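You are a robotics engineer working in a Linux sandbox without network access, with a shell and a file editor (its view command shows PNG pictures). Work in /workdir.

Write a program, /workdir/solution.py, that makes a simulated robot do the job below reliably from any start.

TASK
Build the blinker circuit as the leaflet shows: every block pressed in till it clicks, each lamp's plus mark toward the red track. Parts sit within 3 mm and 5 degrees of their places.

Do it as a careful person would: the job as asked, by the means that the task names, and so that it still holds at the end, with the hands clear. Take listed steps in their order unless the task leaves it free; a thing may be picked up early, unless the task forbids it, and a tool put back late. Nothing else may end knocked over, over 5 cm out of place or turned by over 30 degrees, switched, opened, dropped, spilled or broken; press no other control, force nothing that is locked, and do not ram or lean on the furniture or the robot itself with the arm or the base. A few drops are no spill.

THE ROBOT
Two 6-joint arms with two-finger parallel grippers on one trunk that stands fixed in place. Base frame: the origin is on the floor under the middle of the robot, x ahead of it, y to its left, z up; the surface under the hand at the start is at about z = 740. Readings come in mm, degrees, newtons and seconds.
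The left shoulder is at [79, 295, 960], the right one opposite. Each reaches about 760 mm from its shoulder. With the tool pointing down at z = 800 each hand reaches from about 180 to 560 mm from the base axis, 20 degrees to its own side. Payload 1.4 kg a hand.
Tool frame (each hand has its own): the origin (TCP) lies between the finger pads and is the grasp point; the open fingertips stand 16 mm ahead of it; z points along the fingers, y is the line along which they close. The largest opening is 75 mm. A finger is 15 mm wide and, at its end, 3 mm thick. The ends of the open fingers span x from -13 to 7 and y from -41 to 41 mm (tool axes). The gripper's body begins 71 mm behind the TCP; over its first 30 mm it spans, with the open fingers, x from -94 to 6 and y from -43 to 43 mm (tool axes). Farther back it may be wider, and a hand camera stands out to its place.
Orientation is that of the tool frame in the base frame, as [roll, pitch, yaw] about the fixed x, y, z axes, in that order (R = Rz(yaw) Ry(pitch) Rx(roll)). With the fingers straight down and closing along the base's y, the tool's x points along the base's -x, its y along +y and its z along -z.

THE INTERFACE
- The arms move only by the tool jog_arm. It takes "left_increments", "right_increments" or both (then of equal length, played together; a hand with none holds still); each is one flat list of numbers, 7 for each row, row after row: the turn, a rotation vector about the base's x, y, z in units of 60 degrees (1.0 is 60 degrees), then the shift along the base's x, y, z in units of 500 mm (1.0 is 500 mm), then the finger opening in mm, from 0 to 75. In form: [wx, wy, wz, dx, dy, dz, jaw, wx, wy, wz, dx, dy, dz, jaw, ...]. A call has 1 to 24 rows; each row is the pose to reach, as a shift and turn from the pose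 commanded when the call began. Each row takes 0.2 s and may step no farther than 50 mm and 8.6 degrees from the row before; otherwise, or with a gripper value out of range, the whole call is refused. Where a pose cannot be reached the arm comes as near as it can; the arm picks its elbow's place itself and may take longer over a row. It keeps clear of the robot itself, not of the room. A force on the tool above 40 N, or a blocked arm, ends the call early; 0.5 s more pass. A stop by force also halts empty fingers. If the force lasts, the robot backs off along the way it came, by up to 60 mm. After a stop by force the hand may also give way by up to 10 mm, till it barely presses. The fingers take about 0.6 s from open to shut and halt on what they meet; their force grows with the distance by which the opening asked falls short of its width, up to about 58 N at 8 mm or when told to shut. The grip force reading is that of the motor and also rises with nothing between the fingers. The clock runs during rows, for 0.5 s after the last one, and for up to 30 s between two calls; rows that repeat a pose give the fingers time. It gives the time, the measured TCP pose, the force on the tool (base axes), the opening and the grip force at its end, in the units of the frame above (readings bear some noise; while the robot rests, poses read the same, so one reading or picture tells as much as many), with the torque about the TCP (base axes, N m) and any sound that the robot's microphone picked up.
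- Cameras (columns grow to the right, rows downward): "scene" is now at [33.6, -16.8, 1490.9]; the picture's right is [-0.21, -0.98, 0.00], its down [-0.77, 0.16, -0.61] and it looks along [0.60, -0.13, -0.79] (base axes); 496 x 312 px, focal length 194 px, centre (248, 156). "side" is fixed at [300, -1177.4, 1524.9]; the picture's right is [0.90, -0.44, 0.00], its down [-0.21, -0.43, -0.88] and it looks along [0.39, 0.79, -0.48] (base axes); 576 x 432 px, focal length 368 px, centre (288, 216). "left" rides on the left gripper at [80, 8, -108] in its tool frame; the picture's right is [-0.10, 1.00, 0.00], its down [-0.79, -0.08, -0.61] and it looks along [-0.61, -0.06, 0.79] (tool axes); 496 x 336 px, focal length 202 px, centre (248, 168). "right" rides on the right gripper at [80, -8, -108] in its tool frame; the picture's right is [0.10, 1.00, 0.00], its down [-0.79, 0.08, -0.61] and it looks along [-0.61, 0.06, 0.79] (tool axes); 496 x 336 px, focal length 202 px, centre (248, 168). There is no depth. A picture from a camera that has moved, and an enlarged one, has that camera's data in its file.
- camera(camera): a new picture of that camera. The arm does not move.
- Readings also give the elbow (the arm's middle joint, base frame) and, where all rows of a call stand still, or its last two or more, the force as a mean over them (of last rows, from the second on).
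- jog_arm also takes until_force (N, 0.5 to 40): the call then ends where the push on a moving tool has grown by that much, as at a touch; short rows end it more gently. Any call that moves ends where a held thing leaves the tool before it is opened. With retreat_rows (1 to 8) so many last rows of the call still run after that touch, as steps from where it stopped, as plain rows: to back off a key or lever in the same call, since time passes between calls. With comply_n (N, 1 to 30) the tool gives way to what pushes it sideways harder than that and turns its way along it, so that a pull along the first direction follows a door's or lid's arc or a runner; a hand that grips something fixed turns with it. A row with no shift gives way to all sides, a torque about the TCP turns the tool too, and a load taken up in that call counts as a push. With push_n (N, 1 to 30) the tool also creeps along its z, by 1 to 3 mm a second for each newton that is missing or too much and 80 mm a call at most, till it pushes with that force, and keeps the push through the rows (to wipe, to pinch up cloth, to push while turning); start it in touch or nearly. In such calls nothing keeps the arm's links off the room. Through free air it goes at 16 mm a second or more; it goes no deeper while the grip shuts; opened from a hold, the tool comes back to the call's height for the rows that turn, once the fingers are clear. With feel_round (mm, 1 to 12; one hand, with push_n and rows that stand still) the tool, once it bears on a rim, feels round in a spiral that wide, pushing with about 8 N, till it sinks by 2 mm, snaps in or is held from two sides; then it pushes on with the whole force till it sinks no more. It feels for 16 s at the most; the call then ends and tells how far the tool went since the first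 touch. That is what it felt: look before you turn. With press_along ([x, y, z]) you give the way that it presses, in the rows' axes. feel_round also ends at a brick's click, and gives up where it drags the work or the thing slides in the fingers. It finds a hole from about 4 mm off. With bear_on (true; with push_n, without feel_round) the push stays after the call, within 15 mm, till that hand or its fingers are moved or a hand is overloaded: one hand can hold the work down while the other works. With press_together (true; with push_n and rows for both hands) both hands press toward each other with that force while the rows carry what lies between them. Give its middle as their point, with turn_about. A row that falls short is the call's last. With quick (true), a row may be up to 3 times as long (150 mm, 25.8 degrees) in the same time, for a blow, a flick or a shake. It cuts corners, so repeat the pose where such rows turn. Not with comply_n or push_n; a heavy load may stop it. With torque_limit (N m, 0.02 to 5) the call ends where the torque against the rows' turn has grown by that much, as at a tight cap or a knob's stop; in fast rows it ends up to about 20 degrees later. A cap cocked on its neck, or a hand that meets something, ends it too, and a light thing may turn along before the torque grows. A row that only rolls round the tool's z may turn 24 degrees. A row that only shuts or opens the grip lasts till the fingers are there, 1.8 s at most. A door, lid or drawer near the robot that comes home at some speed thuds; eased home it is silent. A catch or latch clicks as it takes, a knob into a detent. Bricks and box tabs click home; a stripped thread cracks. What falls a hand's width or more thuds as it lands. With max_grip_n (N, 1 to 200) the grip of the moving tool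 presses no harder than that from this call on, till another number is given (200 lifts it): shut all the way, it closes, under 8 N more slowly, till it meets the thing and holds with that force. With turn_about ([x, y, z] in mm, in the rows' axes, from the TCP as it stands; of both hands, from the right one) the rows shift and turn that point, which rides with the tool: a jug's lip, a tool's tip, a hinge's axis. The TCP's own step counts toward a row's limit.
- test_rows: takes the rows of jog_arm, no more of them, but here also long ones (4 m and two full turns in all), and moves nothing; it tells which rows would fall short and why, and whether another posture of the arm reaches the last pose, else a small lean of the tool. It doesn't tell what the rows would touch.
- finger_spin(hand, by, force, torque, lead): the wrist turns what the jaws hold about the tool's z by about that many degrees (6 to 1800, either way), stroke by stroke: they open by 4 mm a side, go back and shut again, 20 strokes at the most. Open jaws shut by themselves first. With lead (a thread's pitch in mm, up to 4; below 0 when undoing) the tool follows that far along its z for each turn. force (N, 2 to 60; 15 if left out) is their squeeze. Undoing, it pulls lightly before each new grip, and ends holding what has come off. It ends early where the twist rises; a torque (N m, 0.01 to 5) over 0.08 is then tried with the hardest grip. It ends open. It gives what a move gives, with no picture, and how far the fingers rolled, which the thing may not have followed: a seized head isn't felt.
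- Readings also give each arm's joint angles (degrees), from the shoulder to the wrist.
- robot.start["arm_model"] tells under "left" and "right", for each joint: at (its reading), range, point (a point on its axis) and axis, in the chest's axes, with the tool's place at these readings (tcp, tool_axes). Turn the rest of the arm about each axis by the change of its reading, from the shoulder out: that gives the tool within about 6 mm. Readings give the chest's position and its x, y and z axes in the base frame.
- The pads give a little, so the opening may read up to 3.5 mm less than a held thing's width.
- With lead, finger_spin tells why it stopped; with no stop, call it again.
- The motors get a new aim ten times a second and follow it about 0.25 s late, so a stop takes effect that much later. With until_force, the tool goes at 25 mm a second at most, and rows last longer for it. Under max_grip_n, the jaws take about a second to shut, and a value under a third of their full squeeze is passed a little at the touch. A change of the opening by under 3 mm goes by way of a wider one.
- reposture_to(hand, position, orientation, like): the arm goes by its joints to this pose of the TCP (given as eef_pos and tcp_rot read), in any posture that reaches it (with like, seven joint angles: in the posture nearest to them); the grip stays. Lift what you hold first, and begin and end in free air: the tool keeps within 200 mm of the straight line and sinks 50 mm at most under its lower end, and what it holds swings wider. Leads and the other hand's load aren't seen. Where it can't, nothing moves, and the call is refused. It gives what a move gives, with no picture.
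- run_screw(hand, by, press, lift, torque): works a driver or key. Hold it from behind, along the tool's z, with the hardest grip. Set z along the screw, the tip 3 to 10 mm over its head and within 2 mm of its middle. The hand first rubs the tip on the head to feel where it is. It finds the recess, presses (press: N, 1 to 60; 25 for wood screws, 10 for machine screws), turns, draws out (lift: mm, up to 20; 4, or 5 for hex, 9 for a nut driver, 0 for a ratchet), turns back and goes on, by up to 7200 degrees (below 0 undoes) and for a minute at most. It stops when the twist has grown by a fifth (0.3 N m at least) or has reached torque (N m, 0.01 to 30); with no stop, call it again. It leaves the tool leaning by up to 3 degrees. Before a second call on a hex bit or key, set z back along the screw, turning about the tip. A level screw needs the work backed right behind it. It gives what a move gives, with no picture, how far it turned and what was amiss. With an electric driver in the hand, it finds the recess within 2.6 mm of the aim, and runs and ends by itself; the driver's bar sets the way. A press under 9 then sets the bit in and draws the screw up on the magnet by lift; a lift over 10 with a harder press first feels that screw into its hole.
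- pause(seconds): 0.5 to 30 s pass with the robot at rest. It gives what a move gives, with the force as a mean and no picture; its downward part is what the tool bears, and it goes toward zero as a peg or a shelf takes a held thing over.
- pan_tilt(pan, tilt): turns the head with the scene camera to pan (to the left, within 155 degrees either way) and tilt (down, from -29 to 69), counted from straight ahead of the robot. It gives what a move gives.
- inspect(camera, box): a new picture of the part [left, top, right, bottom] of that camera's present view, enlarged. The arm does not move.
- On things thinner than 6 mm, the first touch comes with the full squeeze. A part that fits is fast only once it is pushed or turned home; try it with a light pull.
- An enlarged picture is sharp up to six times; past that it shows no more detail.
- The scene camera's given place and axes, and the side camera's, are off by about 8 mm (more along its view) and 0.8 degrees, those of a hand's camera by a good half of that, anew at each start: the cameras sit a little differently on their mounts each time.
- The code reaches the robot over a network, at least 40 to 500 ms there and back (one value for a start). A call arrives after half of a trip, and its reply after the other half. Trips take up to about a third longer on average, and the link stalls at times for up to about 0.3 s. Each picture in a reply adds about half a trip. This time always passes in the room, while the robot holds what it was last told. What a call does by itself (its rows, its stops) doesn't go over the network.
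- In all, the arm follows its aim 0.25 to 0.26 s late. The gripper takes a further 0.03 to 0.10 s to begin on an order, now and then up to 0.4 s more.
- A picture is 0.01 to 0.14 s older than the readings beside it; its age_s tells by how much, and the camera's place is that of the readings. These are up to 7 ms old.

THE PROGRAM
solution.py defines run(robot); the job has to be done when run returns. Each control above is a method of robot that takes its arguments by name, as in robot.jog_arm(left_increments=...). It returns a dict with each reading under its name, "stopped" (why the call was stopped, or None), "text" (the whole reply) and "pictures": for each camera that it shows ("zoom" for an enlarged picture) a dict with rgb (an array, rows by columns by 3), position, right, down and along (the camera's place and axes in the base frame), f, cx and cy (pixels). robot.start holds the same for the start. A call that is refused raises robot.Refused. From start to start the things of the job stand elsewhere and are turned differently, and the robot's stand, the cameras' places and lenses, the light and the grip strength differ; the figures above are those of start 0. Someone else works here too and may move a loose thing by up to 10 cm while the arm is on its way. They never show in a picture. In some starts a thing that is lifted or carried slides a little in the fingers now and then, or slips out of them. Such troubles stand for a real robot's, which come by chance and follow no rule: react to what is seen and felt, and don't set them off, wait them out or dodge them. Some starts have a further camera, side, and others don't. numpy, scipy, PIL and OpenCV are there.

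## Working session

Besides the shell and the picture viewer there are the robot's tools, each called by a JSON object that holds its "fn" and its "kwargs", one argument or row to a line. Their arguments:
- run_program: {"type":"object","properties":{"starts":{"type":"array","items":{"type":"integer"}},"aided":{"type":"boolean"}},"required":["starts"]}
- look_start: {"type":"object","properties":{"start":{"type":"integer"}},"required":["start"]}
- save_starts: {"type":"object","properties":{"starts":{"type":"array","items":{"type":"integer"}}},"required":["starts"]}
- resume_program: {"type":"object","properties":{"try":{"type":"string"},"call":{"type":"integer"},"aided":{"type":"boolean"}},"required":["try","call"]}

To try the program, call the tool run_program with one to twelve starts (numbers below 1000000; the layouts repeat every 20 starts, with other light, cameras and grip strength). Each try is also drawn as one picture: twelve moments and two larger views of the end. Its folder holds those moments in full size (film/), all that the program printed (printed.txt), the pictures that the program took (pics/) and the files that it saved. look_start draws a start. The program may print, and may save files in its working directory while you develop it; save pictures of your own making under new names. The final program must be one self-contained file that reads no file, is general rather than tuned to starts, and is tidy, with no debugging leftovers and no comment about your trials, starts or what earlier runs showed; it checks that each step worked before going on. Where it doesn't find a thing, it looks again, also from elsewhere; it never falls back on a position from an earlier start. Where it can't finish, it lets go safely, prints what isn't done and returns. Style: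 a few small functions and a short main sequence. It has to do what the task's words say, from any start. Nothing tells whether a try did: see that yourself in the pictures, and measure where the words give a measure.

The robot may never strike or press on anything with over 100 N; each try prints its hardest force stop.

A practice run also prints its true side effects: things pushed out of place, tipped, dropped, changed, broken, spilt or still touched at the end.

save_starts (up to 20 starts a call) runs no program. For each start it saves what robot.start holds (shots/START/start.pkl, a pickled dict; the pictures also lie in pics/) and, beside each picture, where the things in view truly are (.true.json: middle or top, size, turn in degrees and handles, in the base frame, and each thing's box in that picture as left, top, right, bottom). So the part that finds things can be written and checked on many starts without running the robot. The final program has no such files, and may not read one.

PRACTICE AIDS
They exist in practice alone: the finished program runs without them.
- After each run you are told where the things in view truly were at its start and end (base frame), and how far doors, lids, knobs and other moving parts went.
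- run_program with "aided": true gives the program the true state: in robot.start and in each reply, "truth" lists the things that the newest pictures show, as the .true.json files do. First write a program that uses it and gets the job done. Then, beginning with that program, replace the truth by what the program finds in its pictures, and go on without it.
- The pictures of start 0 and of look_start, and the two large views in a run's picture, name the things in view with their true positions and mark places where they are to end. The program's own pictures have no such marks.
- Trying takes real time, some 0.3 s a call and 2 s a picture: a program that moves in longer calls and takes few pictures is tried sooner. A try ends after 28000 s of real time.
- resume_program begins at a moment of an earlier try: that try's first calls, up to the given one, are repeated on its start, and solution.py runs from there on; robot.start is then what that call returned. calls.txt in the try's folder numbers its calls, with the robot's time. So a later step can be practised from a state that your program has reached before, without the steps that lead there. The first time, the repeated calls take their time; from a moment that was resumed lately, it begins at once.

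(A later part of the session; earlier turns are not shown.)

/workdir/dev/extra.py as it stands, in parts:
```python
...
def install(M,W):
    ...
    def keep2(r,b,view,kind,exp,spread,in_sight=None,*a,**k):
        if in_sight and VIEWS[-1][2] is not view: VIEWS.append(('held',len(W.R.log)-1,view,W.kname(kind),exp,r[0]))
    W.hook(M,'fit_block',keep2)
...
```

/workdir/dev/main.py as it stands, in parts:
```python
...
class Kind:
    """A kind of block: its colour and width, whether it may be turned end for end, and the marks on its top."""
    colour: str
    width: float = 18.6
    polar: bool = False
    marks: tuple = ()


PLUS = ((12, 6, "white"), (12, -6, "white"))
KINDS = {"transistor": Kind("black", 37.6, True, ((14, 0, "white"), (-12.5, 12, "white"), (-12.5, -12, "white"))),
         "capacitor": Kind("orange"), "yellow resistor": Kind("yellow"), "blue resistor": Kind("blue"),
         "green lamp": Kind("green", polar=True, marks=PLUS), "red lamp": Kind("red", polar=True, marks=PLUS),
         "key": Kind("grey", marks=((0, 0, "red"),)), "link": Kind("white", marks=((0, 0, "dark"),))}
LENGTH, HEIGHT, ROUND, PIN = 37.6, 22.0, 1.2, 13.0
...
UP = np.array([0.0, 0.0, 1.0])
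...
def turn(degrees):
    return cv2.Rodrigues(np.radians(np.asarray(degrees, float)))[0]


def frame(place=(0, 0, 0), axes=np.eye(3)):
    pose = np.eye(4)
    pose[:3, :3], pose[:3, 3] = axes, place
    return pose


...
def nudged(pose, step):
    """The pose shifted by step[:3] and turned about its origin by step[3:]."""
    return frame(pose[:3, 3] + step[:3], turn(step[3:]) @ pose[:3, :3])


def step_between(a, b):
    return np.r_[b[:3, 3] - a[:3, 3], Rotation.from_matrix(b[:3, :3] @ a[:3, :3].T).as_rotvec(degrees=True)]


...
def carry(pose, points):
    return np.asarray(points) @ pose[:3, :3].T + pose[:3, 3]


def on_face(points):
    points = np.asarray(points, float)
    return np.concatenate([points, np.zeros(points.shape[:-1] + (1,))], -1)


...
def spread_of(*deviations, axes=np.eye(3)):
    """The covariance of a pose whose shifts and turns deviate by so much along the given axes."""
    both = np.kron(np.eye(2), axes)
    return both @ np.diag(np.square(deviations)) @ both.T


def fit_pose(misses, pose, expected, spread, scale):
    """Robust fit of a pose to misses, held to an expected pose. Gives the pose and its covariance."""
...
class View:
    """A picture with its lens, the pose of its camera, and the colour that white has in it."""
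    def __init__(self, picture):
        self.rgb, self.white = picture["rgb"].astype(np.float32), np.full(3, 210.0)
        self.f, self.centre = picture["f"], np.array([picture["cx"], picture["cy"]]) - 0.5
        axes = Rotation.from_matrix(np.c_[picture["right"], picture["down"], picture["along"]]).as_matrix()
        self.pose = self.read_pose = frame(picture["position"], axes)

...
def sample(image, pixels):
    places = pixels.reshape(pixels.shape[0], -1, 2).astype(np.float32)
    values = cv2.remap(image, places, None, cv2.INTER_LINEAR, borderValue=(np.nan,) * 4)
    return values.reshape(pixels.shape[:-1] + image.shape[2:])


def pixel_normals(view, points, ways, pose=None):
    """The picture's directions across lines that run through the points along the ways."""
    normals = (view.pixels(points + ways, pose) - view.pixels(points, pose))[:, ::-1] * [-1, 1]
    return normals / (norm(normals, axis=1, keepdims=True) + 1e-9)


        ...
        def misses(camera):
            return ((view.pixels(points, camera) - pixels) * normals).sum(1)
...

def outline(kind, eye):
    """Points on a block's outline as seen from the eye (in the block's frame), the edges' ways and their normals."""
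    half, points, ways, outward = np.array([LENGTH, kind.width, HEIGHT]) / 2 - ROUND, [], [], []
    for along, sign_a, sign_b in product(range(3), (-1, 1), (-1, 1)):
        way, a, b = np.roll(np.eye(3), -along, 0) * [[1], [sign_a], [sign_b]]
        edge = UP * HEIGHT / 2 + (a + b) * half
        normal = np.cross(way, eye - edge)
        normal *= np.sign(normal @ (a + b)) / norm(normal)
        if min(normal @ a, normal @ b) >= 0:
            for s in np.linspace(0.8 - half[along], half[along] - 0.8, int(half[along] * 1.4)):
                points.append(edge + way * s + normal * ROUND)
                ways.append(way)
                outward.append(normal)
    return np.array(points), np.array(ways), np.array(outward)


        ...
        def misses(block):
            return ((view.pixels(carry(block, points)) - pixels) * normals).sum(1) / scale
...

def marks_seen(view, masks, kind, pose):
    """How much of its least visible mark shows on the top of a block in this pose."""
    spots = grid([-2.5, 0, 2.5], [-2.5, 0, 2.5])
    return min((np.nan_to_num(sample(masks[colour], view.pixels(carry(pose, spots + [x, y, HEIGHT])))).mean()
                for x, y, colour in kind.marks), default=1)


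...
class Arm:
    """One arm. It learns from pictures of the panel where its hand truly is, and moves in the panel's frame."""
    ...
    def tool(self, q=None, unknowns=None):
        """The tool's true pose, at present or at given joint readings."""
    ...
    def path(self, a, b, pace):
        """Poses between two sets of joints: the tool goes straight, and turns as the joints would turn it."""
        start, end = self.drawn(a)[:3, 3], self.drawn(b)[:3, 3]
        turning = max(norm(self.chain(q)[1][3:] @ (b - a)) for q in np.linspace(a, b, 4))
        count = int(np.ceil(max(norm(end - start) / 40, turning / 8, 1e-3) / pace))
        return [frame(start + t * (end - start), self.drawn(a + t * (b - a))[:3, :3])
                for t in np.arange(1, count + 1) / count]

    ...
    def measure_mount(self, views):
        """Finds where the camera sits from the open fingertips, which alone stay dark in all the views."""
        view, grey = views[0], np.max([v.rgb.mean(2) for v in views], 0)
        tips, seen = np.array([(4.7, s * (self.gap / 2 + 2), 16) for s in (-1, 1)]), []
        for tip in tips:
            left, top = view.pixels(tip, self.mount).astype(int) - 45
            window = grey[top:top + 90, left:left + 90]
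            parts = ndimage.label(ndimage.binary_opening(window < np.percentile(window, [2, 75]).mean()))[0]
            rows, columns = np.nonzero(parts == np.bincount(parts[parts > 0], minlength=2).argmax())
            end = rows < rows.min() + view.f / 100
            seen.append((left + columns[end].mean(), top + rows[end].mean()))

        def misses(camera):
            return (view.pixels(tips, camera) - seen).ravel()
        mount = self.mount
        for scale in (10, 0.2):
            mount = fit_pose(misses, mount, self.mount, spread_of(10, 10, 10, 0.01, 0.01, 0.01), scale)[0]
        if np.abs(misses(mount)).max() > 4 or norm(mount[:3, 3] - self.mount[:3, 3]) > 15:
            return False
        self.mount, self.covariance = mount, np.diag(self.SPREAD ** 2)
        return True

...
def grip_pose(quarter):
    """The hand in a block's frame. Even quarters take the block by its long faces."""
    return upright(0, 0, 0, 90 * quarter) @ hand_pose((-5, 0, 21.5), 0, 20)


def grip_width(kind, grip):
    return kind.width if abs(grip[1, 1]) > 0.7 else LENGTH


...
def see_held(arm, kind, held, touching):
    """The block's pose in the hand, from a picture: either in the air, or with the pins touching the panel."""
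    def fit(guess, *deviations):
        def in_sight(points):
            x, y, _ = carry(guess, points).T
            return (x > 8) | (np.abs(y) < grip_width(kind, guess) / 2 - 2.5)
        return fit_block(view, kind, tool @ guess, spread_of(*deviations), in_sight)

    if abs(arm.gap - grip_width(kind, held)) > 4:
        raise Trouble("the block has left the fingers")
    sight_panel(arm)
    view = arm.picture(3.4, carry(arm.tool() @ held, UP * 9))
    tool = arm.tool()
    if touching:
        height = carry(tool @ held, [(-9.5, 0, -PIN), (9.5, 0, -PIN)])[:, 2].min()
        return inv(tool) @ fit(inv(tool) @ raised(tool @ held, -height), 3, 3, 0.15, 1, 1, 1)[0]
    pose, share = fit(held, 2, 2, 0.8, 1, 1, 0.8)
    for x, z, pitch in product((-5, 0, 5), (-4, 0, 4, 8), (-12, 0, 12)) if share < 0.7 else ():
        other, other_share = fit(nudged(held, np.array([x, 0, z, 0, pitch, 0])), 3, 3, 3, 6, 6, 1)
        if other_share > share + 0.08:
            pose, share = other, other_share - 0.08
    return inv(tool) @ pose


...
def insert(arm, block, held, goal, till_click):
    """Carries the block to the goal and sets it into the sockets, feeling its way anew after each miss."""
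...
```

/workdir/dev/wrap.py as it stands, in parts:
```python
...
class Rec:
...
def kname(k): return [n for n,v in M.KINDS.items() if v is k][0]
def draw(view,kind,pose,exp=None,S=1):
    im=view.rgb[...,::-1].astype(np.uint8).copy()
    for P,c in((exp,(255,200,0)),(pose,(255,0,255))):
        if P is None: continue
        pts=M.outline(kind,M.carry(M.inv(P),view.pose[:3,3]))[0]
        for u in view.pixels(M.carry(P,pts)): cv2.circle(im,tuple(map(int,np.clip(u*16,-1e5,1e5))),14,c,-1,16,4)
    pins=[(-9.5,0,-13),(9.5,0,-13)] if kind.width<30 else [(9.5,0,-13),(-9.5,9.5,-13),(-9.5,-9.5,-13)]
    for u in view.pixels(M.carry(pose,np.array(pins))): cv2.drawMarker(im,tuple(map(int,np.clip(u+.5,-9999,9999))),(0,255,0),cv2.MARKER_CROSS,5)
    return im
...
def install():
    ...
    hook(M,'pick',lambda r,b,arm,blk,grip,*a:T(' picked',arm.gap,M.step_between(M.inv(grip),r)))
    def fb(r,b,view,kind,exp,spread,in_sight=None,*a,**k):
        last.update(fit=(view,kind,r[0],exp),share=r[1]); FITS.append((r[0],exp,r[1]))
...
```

View /workdir/pics/m.png

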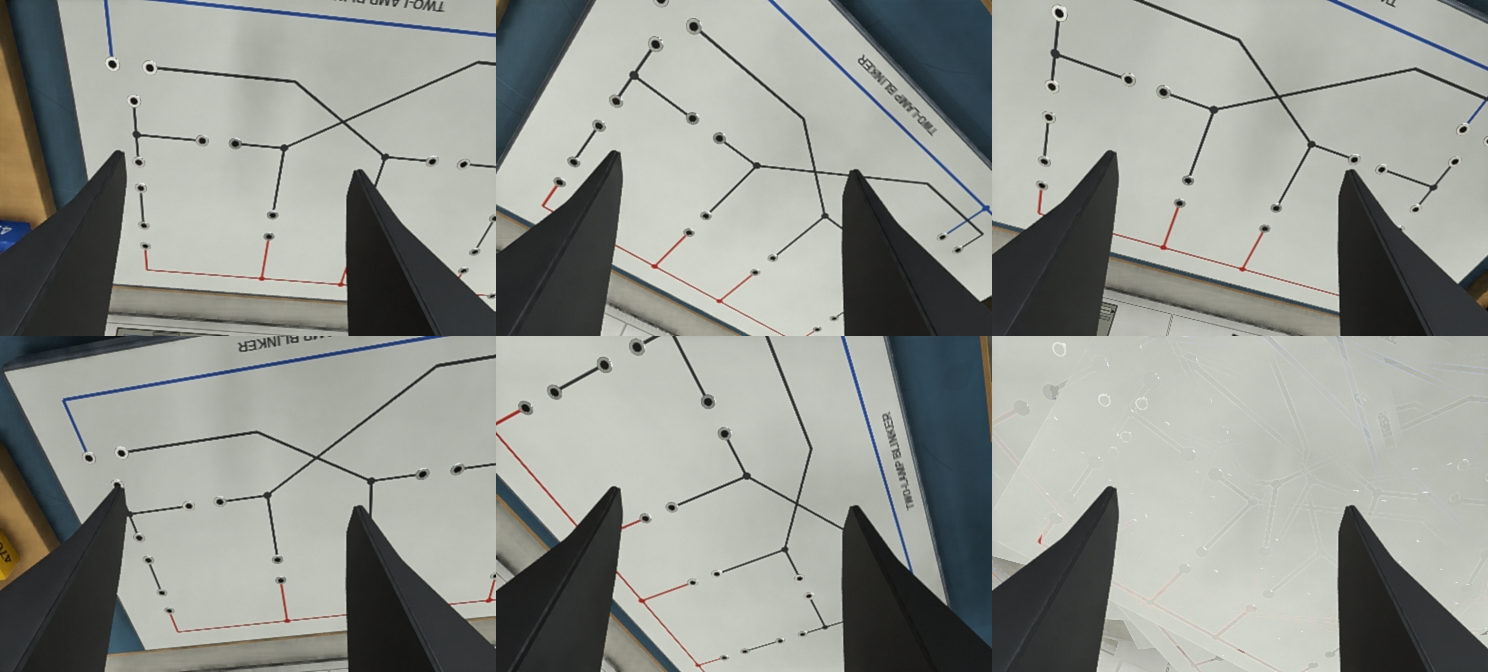

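```bash
cd /workdir; cat > dev/t10.py <<'E'
import sys,pickle,glob; sys.path.insert(0,'/workdir/dev')
from main import *
import main as M
np.set_printoptions(precision=2,suppress=True,linewidth=200)
f=M.fit_pose
def g(misses,pose,exp,spread,scale):
    r=f(misses,pose,exp,spread,scale)
    if scale==0.2: print(d,side,'before',misses(exp),'after',misses(r[0]),step_between(exp,r[0]))
    return r
M.fit_pose=g
for d in sorted(glob.glob('runs/019*')+glob.glob('runs/02[1-9]*')):
    try: log=pickle.load(open(d+'/log.pkl','rb'))
    except: continue
    class R: start=log[0][2]
    for side in('left','right'):
        a=Arm(R,side); vs=[View(r['pictures']['zoom']) for n,k,r in log if n=='inspect' and k['camera']==side][:3]
        a.measure_mount(vs)
E
python3 dev/t10.py
```

```text
runs/019_start21 left before [ 5.26 -0.89  2.37  0.51] after [-0.   -1.06  0.    0.08] [-1.23  1.24  1.62 -0.   -0.    0.  ]
runs/019_start21 right before [11.89 -5.62 12.15 -4.99] after [ 0.01 -0.27 -0.01  0.13] [ 2.1   4.09  0.78 -0.    0.    0.  ]
runs/019_start22 left before [-17.32  -7.53  -7.84  -7.94] after [-0.01 -0.56  0.01  0.08] [ 6.18 -4.13 -4.09 -0.    0.    0.  ]
runs/019_start22 right before [ 16.01  -6.11  -4.03 -10.96] after [ 0.    0.01 -0.   -3.4 ] [-4.2  2.3 11.4  0.   0.  -0. ]
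runs/021_start23 left before [-1.93 12.08 -6.04 11.41] after [ 0.    1.35 -0.   -0.03] [-4.25 -1.81 -0.17  0.   -0.   -0.  ]
runs/021_start23 right before [19.48 -3.74  1.5  -4.25] after [ 5.17 -0.23 -0.01  0.16] [-2.71  2.9   7.36 -0.    0.    0.  ]
runs/021_start24 left before [7.81 6.61 7.59 6.85] after [ 0.    0.01 -0.   -0.01] [-2.31  2.52 -1.2   0.   -0.   -0.  ]
runs/021_start24 right before [-2.17  0.81 -9.73  0.35] after [ 0.01 -0.1  -0.01  0.1 ] [-2.9  -1.8   4.03 -0.   -0.    0.  ]
```

```bash
cd /workdir; python3 - <<'E'
s=open('dev/main.py').read()
def rep(a,b):
    global s
    assert s.count(a)==1,(s.count(a),a)
    s=s.replace(a,b)
def between(a,b,new):
    global s
    i=s.index(a); j=s.index(b,i) if b else len(s); s=s[:i]+new+s[j:]
rep("for scale in (10, 0.2):","for scale in (20, 4, 1):")
rep("norm(mount[:3, 3] - self.mount[:3, 3]) > 15","norm(mount[:3, 3] - self.mount[:3, 3]) > 25")
rep("    marks: tuple = ()\n","    marks: tuple = ()\n    pins: tuple = ((9.5, 0), (-9.5, 0))\n")
rep('((14, 0, "white"), (-12.5, 12, "white"), (-12.5, -12, "white"))),','((14, 0, "white"), (-12.5, 12, "white"), (-12.5, -12, "white")),\n                            ((9.5, 0), (-9.5, 9.5), (-9.5, -9.5))),')
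between("def outline","def marks_seen",'''def body_outline(kind, eye):
    """Points on a block's outline as seen from the eye (in the block's frame), each with its edge's way and normal."""
    half = np.array([LENGTH, kind.width, HEIGHT]) / 2 - ROUND
    for along, sign_a, sign_b in product(range(3), (-1, 1), (-1, 1)):
        way, a, b = np.roll(np.eye(3), -along, 0) * [[1], [sign_a], [sign_b]]
        edge = UP * HEIGHT / 2 + (a + b) * half
        normal = unit(np.cross(way, eye - edge))
        normal *= np.sign(normal @ (a + b))
        if min(normal @ a, normal @ b) >= 0:
            for s in np.linspace(0.8 - half[along], half[along] - 0.8, int(half[along] * 1.4)):
                yield edge + way * s + normal * ROUND, way, normal


def pin_outline(kind, eye):
    """The same for the round tips of the pins, as far as the body doesn't hide them."""
    for tip in on_face(kind.pins) + UP * (2 - PIN):
        ray = eye - tip
        side = unit(np.cross(UP, ray))
        for angle in range(-10, 191, 20):
            normal = turn(unit(ray) * -angle) @ side
            point = tip + 2 * normal
            if np.any(np.abs(point - ray * point[2] / ray[2])[:2] > np.array([LENGTH, kind.width]) / 2):
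                yield point, unit(np.cross(normal, ray)), normal


def match_outline(view, pose, edges, reach):
    """For the points of an outline: the pixels of the nearest edges, the normals there and the edges' strengths."""
    points, ways, outward = edges
    offsets = np.arange(-reach - 1.5, reach + 1.51, 0.1)
    lines = points[:, None] + offsets[:, None] * outward[:, None]
    profile = np.mean([sample(view.tone, view.pixels(carry(pose, lines + k * ways[:, None])))
                       for k in (-0.5, 0, 0.5)], 0)
    blur = max(2.5, 8 * norm(pose[:3, 3] - view.pose[:3, 3]) / view.f)
    change = np.nan_to_num(norm(ndimage.gaussian_filter1d(profile, blur, axis=1, order=1), axis=2)) * blur
    nearness = (np.abs(offsets) <= reach) * (1 - 0.4 * (offsets / reach) ** 2)
    best = (change * nearness).argmax(1).clip(1, len(offsets) - 2)
    low, peak, high = (change[np.arange(len(points)), best + k] for k in (-1, 0, 1))
    shift = offsets[best] + 0.05 * np.clip((high - low) / np.maximum(2 * peak - low - high, 1e-6), -1, 1)
    pixels = view.pixels(carry(pose, points + outward * shift[:, None]))
    normals = pixel_normals(view, carry(pose, points), ways @ pose[:3, :3].T)
    return pixels, normals, np.clip(peak / 0.7 - 0.15, 0, 1) * (peak > low) * (peak > high)


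def fit_block(view, kind, expected, spread, with_pins=False, in_sight=None):
    """A block's pose from its outline, and the share of the outline along which the picture bears it out."""
    pose, scale = expected, view.f / norm(expected[:3, 3] - view.pose[:3, 3])
    for reach in (4, 2, 1, 0.7):
        eye = carry(inv(pose), view.pose[:3, 3])
        edges = [*body_outline(kind, eye), *(pin_outline(kind, eye) if with_pins else ())]
        points, ways, _ = edges = np.swapaxes([edge for edge in edges if not in_sight or in_sight(edge[0])], 0, 1)
        pixels, normals, strength = match_outline(view, pose, edges, reach)

        def misses(block):
            return ((view.pixels(carry(block, points)) - pixels) * normals).sum(1) / scale * (strength > 0)
        pose = fit_pose(misses, pose, expected, spread, reach / 6)[0]
    lengths = norm(np.cross(ways, unit(eye)), axis=1)
    return pose, np.average(strength / (1 + (misses(pose) * scale ** 0.5 / 0.8) ** 4), weights=lengths)


''')
rep("def frame(place","def unit(vector):\n    return vector / norm(vector)\n\n\ndef frame(place")
rep("        self.f, self.centre =","        self.tone = np.sqrt(self.rgb)\n        self.f, self.centre =")
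between("    def fit(guess, *dev","    if abs(arm.gap - grip_width(kind, held))",'''    def fit(guess, *deviations):
        def in_sight(point):
            x, y, _ = carry(guess, point)
            return x > 8 or abs(y) < grip_width(kind, guess) / 2 - 2.5
        return fit_block(view, kind, tool @ guess, spread_of(*deviations), not touching, in_sight)

''')
open('dev/main.py','w').write(s)
w=open('dev/wrap.py').read()
w=w.replace("pts=M.outline(kind,M.carry(M.inv(P),view.pose[:3,3]))[0]","eye=M.carry(M.inv(P),view.pose[:3,3]); pts=np.array([e[0] for e in [*M.body_outline(kind,eye),*M.pin_outline(kind,eye)]])")
w=w.replace("def fb(r,b,view,kind,exp,spread,in_sight=None,*a,**k)","def fb(r,b,view,kind,exp,spread,*a,**k)")
open('dev/wrap.py','w').write(w)
w=open('dev/extra.py').read()
w=w.replace("spread,in_sight=None,*a","spread,pins=False,in_sight=None,*a").replace("W.kname(kind),exp,r[0]))","W.kname(kind),exp,r[0],pins))")
open('dev/extra.py','w').write(w)
E
python3 dev/t10.py | cut -c1-130
cat > dev/t11.py <<'E'
import sys,pickle,glob,time; sys.path.insert(0,'/workdir/dev')
from main import *
import main as M, wrap
np.set_printoptions(precision=1,suppress=True,linewidth=200)
def cases():
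  for d in sys.argv[1:]:
    d=glob.glob('runs/'+d+'*')
    for d in d:
      for v in pickle.load(open(d+'/views.pkl','rb')):
        if v[0]=='held' and v[4][2,3]>20 and not (d.endswith('021_start24') and v[1]>390):
            view=v[2]; view.tone=np.sqrt(view.rgb); yield d,v[1],view,v[3],v[4]
def toolof(view,side): return view.pose@inv(frame([80,8*side,-108],np.array([[-.1*side,1,0],[-.79,-.08*side,-.61],[-.61,-.06*side,.79]]).T))
def mk(view,kind,tool):
    def fit(guess,*dev):
        def ins(p):
            x,y,_=carry(guess,p); return x>8 or abs(y)<grip_width(kind,guess)/2-2.5
        return fit_block(view,kind,tool@guess,spread_of(*dev),True,ins)
    return fit
if __name__=='__main__':
  ims=[]
  for d,i,view,name,exp in cases():
    kind=KINDS[name]; eye=carry(inv(exp),view.pose[:3,3]); q=int(round(np.degrees(np.arctan2(eye[1],eye[0]))/90))
    opts=[grip_pose(k) for k in range(4)]; g=max(opts,key=lambda g:carry(inv(g),eye)[0]); tool=exp@g; held=inv(g); fit=mk(view,kind,tool)
    t=time.time(); pose,share=fit(held,2,2,.8,1,1,.8); alt=[]
    for x,z,p in product((-5,0,5),(-4,0,4,8),(-12,0,12)):
        o,s=fit(nudged(held,np.array([x,0,z,0,p,0])),3,3,3,6,6,1); st=step_between(inv(tool)@pose,inv(tool)@o); alt.append((s,st))
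    far=[a for a in alt if norm(a[1][:3])>2 or norm(a[1][3:])>4]; near=[a for a in alt if not any(a is f for f in far)]
    b=max(far,key=lambda a:a[0],default=(0,np.zeros(6))); n=max(near,key=lambda a:a[0],default=(0,np.zeros(6)))
    print(d[5:],i,name[:6],round(share,2),'far',round(b[0],2),b[1],'near',len(near),round(n[0],2),n[1],round(time.time()-t,1))
    ims.append(wrap.draw(view,kind,pose)[:170,170:330])
  ims+=[ims[0]*0]*(-len(ims)%10)
  cv2.imwrite('pics/m.png',np.vstack([np.hstack(ims[k:k+10]) for k in range(0,len(ims),10)]))
E
python3 dev/t11.py 019 021_start24
```

```text
019_start21 49 transi 0.86 far 0.73 [ -0.5  -0.1  -9.3   5.2 -24.2   1.3] near 11 0.93 [ 0.1 -0.  -0.1 -0.   0.1  0. ] 1.0
019_start21 87 transi 0.8 far 0.64 [ -2.7   0.3  -3.3  -1.2 -19.   -0.6] near 11 0.87 [-0.1  0.   0.1 -0.  -0.1 -0. ] 1.0
019_start21 115 capaci 0.67 far 0.77 [ 3.2 -0.8  1.9  2.5 14.2  1. ] near 7 0.75 [ 0.5 -0.1 -0.6 -0.2  1.   0.3] 0.7
019_start21 163 capaci 0.79 far 0.69 [-1.9 -0.5  2.7  0.  -2.1  0.2] near 5 0.78 [-0.   0.   0.1  0.1  0.1 -0.2] 0.7
019_start21 194 yellow 0.85 far 0.86 [ 1.3  0.3 -1.7  0.1  1.7 -0.1] near 9 0.85 [ 0.   0.  -0.   0.   0.1 -0.1] 0.7
019_start21 238 yellow 0.75 far 0.83 [-0.9 -0.1 -2.   0.1 -7.3  0.1] near 14 0.84 [-0.8 -0.1  1.   0.6 -0.9  0.3] 0.7
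019_start21 275 blue r 0.8 far 0.77 [ -2.7  -0.   -3.5  -0.1 -18.8   0.3] near 13 0.84 [-0.4  0.1  0.5 -0.2 -0.4 -0. ] 0.7
019_start21 325 blue r 0.83 far 0.83 [ 1.1  0.1 -2.7  0.7 -0.9  0.3] near 12 0.89 [ 0.5  0.2 -0.7 -0.   0.5 -0.1] 0.6
019_start21 350 green  0.71 far 0.71 [ -1.4  -0.2  -2.8   1.3 -11.4   0.3] near 7 0.73 [-0.5 -0.2  0.7  1.1 -0.6  0.3] 0.6
019_start21 378 green  0.76 far 0.74 [ 0.1 -1.1  3.3  3.8  6.4  1.6] near 13 0.88 [-0.7  0.1  1.  -0.2 -0.8 -0.2] 0.6
019_start21 439 red la 0.8 far 0.67 [ -1.   -0.   -0.5  -1.1 -10.   -0.4] near 12 0.87 [-0.   0.1  0.1  0.3  0.   0.2] 0.7
019_start21 481 red la 0.83 far 0.75 [-3.7 -0.9  7.7 -1.7  0.6 -0.2] near 13 0.87 [ 0.  -0.  -0.   0.1  0.   0.1] 0.6
019_start22 48 transi 0.85 far 0.77 [ -0.7   0.1  -8.3  -2.2 -22.2  -0.6] near 13 0.87 [-0.1 -0.   0.1  0.  -0.   0. ] 0.8
019_start22 80 transi 0.75 far 0.78 [ -2.7   0.3  -5.7  -2.  -25.4  -0.9] near 10 0.81 [ 0.  -0.  -0.   0.1 -0.   0.1] 0.8
019_start22 109 capaci 0.64 far 0.72 [ -2.1   0.2  -5.2  -1.3 -21.1   0.1] near 4 0.7 [ 0.2 -0.4 -0.2  0.8  0.3  0.9] 0.7
019_start22 137 capaci 0.64 far 0.69 [ -2.5  -0.2  -3.6   0.7 -18.6   0.1] near 10 0.68 [-0.6 -0.1  1.5 -0.1  0.6  0.1] 0.7
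021_start24 51 transi 0.86 far 0.73 [ -7.8   1.2   9.9  -0.8 -13.5  -0.5] near 12 0.86 [ 0.2  0.1 -0.3 -0.1  0.3 -0. ] 0.9
021_start24 77 transi 0.78 far 0.58 [ -0.4  -0.2  -8.6   0.8 -21.    0.7] near 12 0.83 [-0.  -0.   0.  -0.  -0.1  0.1] 0.9
021_start24 100 capaci 0.74 far 0.72 [ -1.8   0.2  -5.5  -2.2 -20.7  -0.7] near 3 0.75 [-0.3  0.   0.4  0.1 -0.5  0.1] 0.7
021_start24 126 capaci 0.68 far 0.59 [ -1.7  -0.5  -4.1   3.6 -16.3   0.3] near 11 0.74 [-0.2  0.   0.5  0.  -0.1 -0.4] 0.7
021_start24 154 yellow 0.79 far 0.71 [-0.6 -0.  -1.1  0.7 -4.7 -0.1] near 6 0.81 [ 0.4 -0.  -0.5  0.3  0.6 -0. ] 0.7
021_start24 180 yellow 0.82 far 0.8 [ -1.5   0.1  -4.3  -0.6 -15.5  -0.7] near 11 0.95 [-0.7  0.3  0.9 -0.3 -0.8 -0.2] 0.7
021_start24 205 blue r 0.91 far 0.61 [-0.   0.1  1.  -1.4 -9.3  0.1] near 17 0.89 [-0.   0.   0.   0.   0.1 -0.2] 0.7
021_start24 251 blue r 0.82 far 0.75 [ 0.2  0.4  3.9 -3.1  7.7 -0.8] near 15 0.94 [ 0.1 -0.1 -0.1  0.3  0.2  0.1] 0.7
021_start24 273 green  0.66 far 0.7 [ -2.5  -0.3  -1.3   1.8 -13.6  -0.1] near 11 0.76 [-0.2 -0.   0.4  0.2 -0.1 -0. ] 0.7
021_start24 310 green  0.77 far 0.67 [-0.8 -0.3  7.7  4.  10.5  1.5] near 10 0.79 [-0.1 -0.   0.1  0.1 -0.3  0.2] 0.7
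021_start24 339 red la 0.83 far 0.67 [-1.5  0.2  0.5  0.9 -9.3  0.4] near 11 0.82 [-0.2  0.2  0.2  0.8 -0.2  0.5] 0.8
021_start24 363 red la 0.62 far 0.7 [-1.9  0.4  4.6 -3.3  1.1 -0.8] near 8 0.71 [-0.1  0.1  0.3 -0.3  0.2 -0.2] 0.7
021_start24 389 key 0.61 far 0.81 [-1.7  0.4  3.2  0.3 -0.6 -0. ] near 9 0.8 [-0.4  0.3  0.5 -0.2 -0.6 -0.3] 0.7
```

View /workdir/pics/m.png

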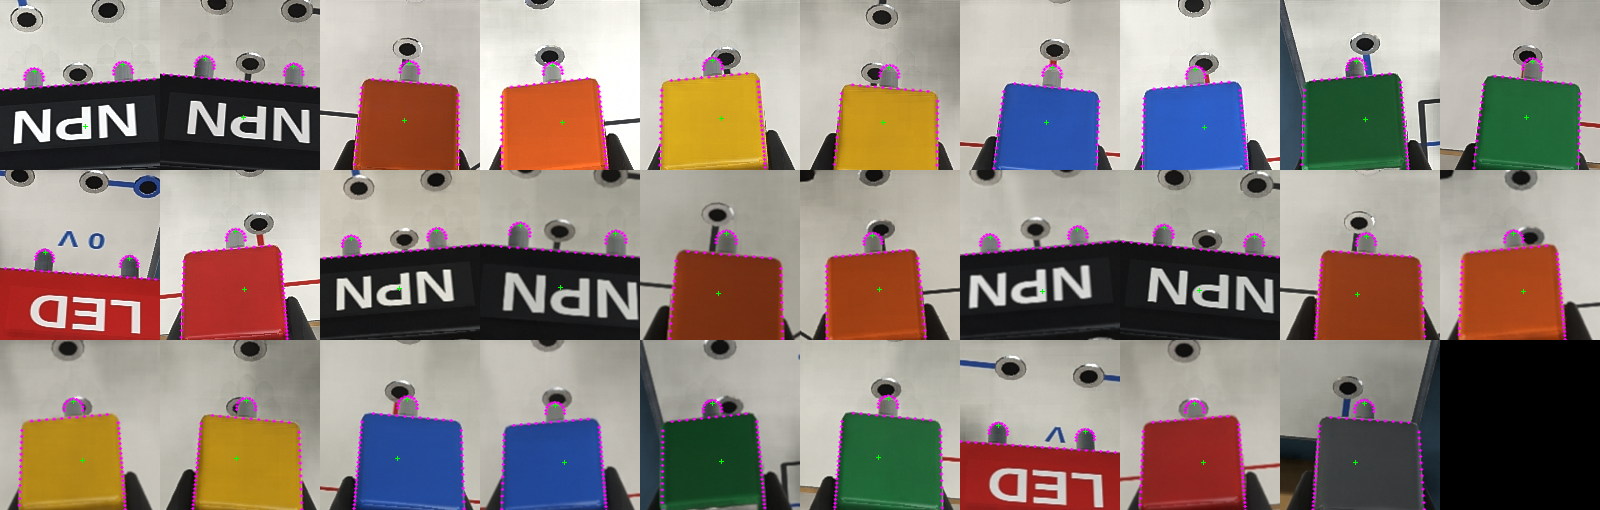

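```bash
cd /workdir; python3 - <<'E'
s=open('dev/main.py').read()
def rep(a,b):
    global s
    assert s.count(a)==1,(s.count(a),a)
    s=s.replace(a,b)
rep("range(-10, 191, 20)","range(-10, 191, 10)")
rep("""    lengths = norm(np.cross(ways, unit(eye)), axis=1)
    return pose, np.average(strength / (1 + (misses(pose) * scale ** 0.5 / 0.8) ** 4), weights=lengths)
""","""    agrees, body = strength / (1 + (misses(pose) * scale ** 0.5 / 0.8) ** 4), points[:, 2] > -2
    share = np.average(agrees, weights=body * norm(np.cross(ways, unit(eye)), axis=1))
    return pose, 0.65 * share + 0.35 * agrees[~body].sum() / max(15, (~body).sum()) if with_pins else share
""")
open('dev/main.py','w').write(s)
E
python3 dev/t11.py 019 021_start24
```

```text
019_start21 49 transi 0.84 far 0.56 [ 1.6  0.2 -4.8 -0.9 13.4 -1. ] near 12 0.89 [ 0.  0. -0. -0. -0.  0.] 1.1
019_start21 87 transi 0.77 far 0.57 [ -0.1   0.1   1.2  -0.3 -11.6  -0.5] near 11 0.83 [-0.   0.   0.  -0.1 -0.  -0. ] 1.1
019_start21 115 capaci 0.64 far 0.75 [ 3.5 -0.9  1.6  2.4 14.5  1.4] near 7 0.73 [-0.6  0.1  0.7  0.1 -0.7 -0.2] 0.7
019_start21 163 capaci 0.74 far 0.71 [-7.  -1.5 15.2 -3.4  2.1 -0.7] near 5 0.75 [ 0.1  0.1 -0.1 -0.   0.1 -0.2] 0.7
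019_start21 194 yellow 0.86 far 0.7 [ 1.6  0.4 -3.6 -0.4  9.3 -0.1] near 9 0.91 [-0.  -0.   0.  -0.1  0.1  0.1] 0.7
019_start21 238 yellow 0.86 far 0.74 [-0.2 -0.1 -2.8 -0.1 -6.3 -0. ] near 13 0.89 [-0.4 -0.1  0.6 -0.4 -0.4  0. ] 0.7
019_start21 275 blue r 0.79 far 0.79 [ 0.4  0.  -2.4 -0.6 -2.9 -0.2] near 10 0.79 [ 0.1  0.1 -0.1 -0.4  0.1 -0.1] 0.8
019_start21 325 blue r 0.87 far 0.76 [ 1.   0.1 -2.5  0.6 -1.   0.3] near 12 0.88 [-0.3 -0.1  0.3 -0.  -0.3  0.1] 0.7
019_start21 350 green  0.7 far 0.73 [ 0.8 -0.  -2.5  1.  -1.5  0.1] near 6 0.73 [ 0.  -0.  -0.1  0.1 -0.1  0. ] 0.7
019_start21 378 green  0.78 far 0.78 [ 0.7 -1.   2.5  3.5  6.8  1.5] near 12 0.87 [ 0.  -0.1 -0.  -0.2 -0.1  0.4] 0.8
019_start21 439 red la 0.79 far 0.62 [-5.1  0.1  5.2  0.6 23.2  0.8] near 13 0.86 [ 0.  -0.  -0.  -0.  -0.  -0.1] 1.0
019_start21 481 red la 0.76 far 0.57 [ 3.9  0.4  3.  -2.5 18.7  0.8] near 10 0.87 [ 0.3  0.  -0.4  0.1  0.4  0.3] 0.8
019_start22 48 transi 0.81 far 0.57 [ 1.4  0.1 -4.4 -0.2 13.  -0.5] near 12 0.89 [-0.1 -0.   0.1 -0.  -0.2 -0. ] 1.1
019_start22 80 transi 0.73 far 0.56 [ 0.7 -0.2 -2.8  0.6  9.1  0.6] near 10 0.83 [-0.1 -0.1  0.1  0.2 -0.1  0.1] 1.1
019_start22 109 capaci 0.63 far 0.57 [ 2.3  0.4  1.7 -1.5 10.8 -0.5] near 5 0.72 [ 0.5 -0.  -1.2 -0.5 -0.5  0. ] 0.8
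019_start22 137 capaci 0.66 far 0.68 [ 0.4  0.7  4.4 -3.9  9.7 -0.4] near 10 0.69 [-0.7 -0.1  1.4 -0.1  0.4  0.3] 0.8
021_start24 51 transi 0.76 far 0.56 [-3.6 -0.1 -7.8  0.9 13.   0.4] near 10 0.87 [-0.   0.   0.1 -0.2  0.1 -0.1] 1.0
021_start24 77 transi 0.77 far 0.56 [ 1.3 -0.2 -4.4  0.4 12.9  0.3] near 12 0.85 [-0.1  0.1  0.1 -0.1 -0.1 -0.1] 1.1
021_start24 100 capaci 0.72 far 0.69 [ 0.4 -0.5  1.4  2.5  4.1  0.5] near 3 0.71 [ 0.2 -0.  -0.3  0.   0.  -0.1] 0.7
021_start24 126 capaci 0.79 far 0.55 [ 0.6  0.  -1.6 -1.  10.1  0.8] near 10 0.81 [-0.1  0.1  0.4  0.   0.2 -0.4] 0.8
021_start24 154 yellow 0.75 far 0.72 [ 1.5  0.2 -3.7  1.  -0.7  0.5] near 5 0.88 [ 0.1 -0.  -0.1  0.2  0.1  0.1] 0.8
021_start24 180 yellow 0.75 far 0.7 [ 1.2 -0.2 -3.   0.4  8.6 -0.4] near 10 0.9 [-0.5  0.2  0.7  0.1 -0.6 -0.2] 0.8
021_start24 205 blue r 0.87 far 0.6 [ 1.7 -0.   2.   1.7  9.7 -1.2] near 15 0.9 [-0.1 -0.1  0.1  0.2 -0.1  0.2] 0.8
021_start24 251 blue r 0.74 far 0.75 [-1.5 -0.3  2.  -0.4 -2.   0. ] near 13 0.87 [ 0.  -0.  -0.  -0.   0.1  0.1] 0.8
021_start24 273 green  0.66 far 0.53 [ 0.2  0.1 -0.9 -0.3  6.   0.1] near 11 0.76 [-0.4 -0.   0.7  0.3 -0.1 -0. ] 0.7
021_start24 310 green  0.76 far 0.72 [-1.5  0.2  1.9  0.2 -2.2  0.4] near 6 0.79 [ 0.  -0.  -0.1 -0.  -0.   0.1] 0.7
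021_start24 339 red la 0.81 far 0.6 [-1.4  0.7  0.5  1.1 -9.3  0.5] near 12 0.81 [-0.1  0.   0.1  0.1  0.1  0.1] 0.9
021_start24 363 red la 0.63 far 0.67 [-1.9  0.5  4.5 -4.2  0.9 -1.2] near 8 0.67 [-0.3  0.2  0.6 -0.9  0.1 -0.4] 0.7
021_start24 389 key 0.75 far 0.77 [-1.   0.2  2.1  0.6  0.4 -0.1] near 9 0.82 [-0.1  0.1  0.2  0.5  0.  -0.4] 0.7
```

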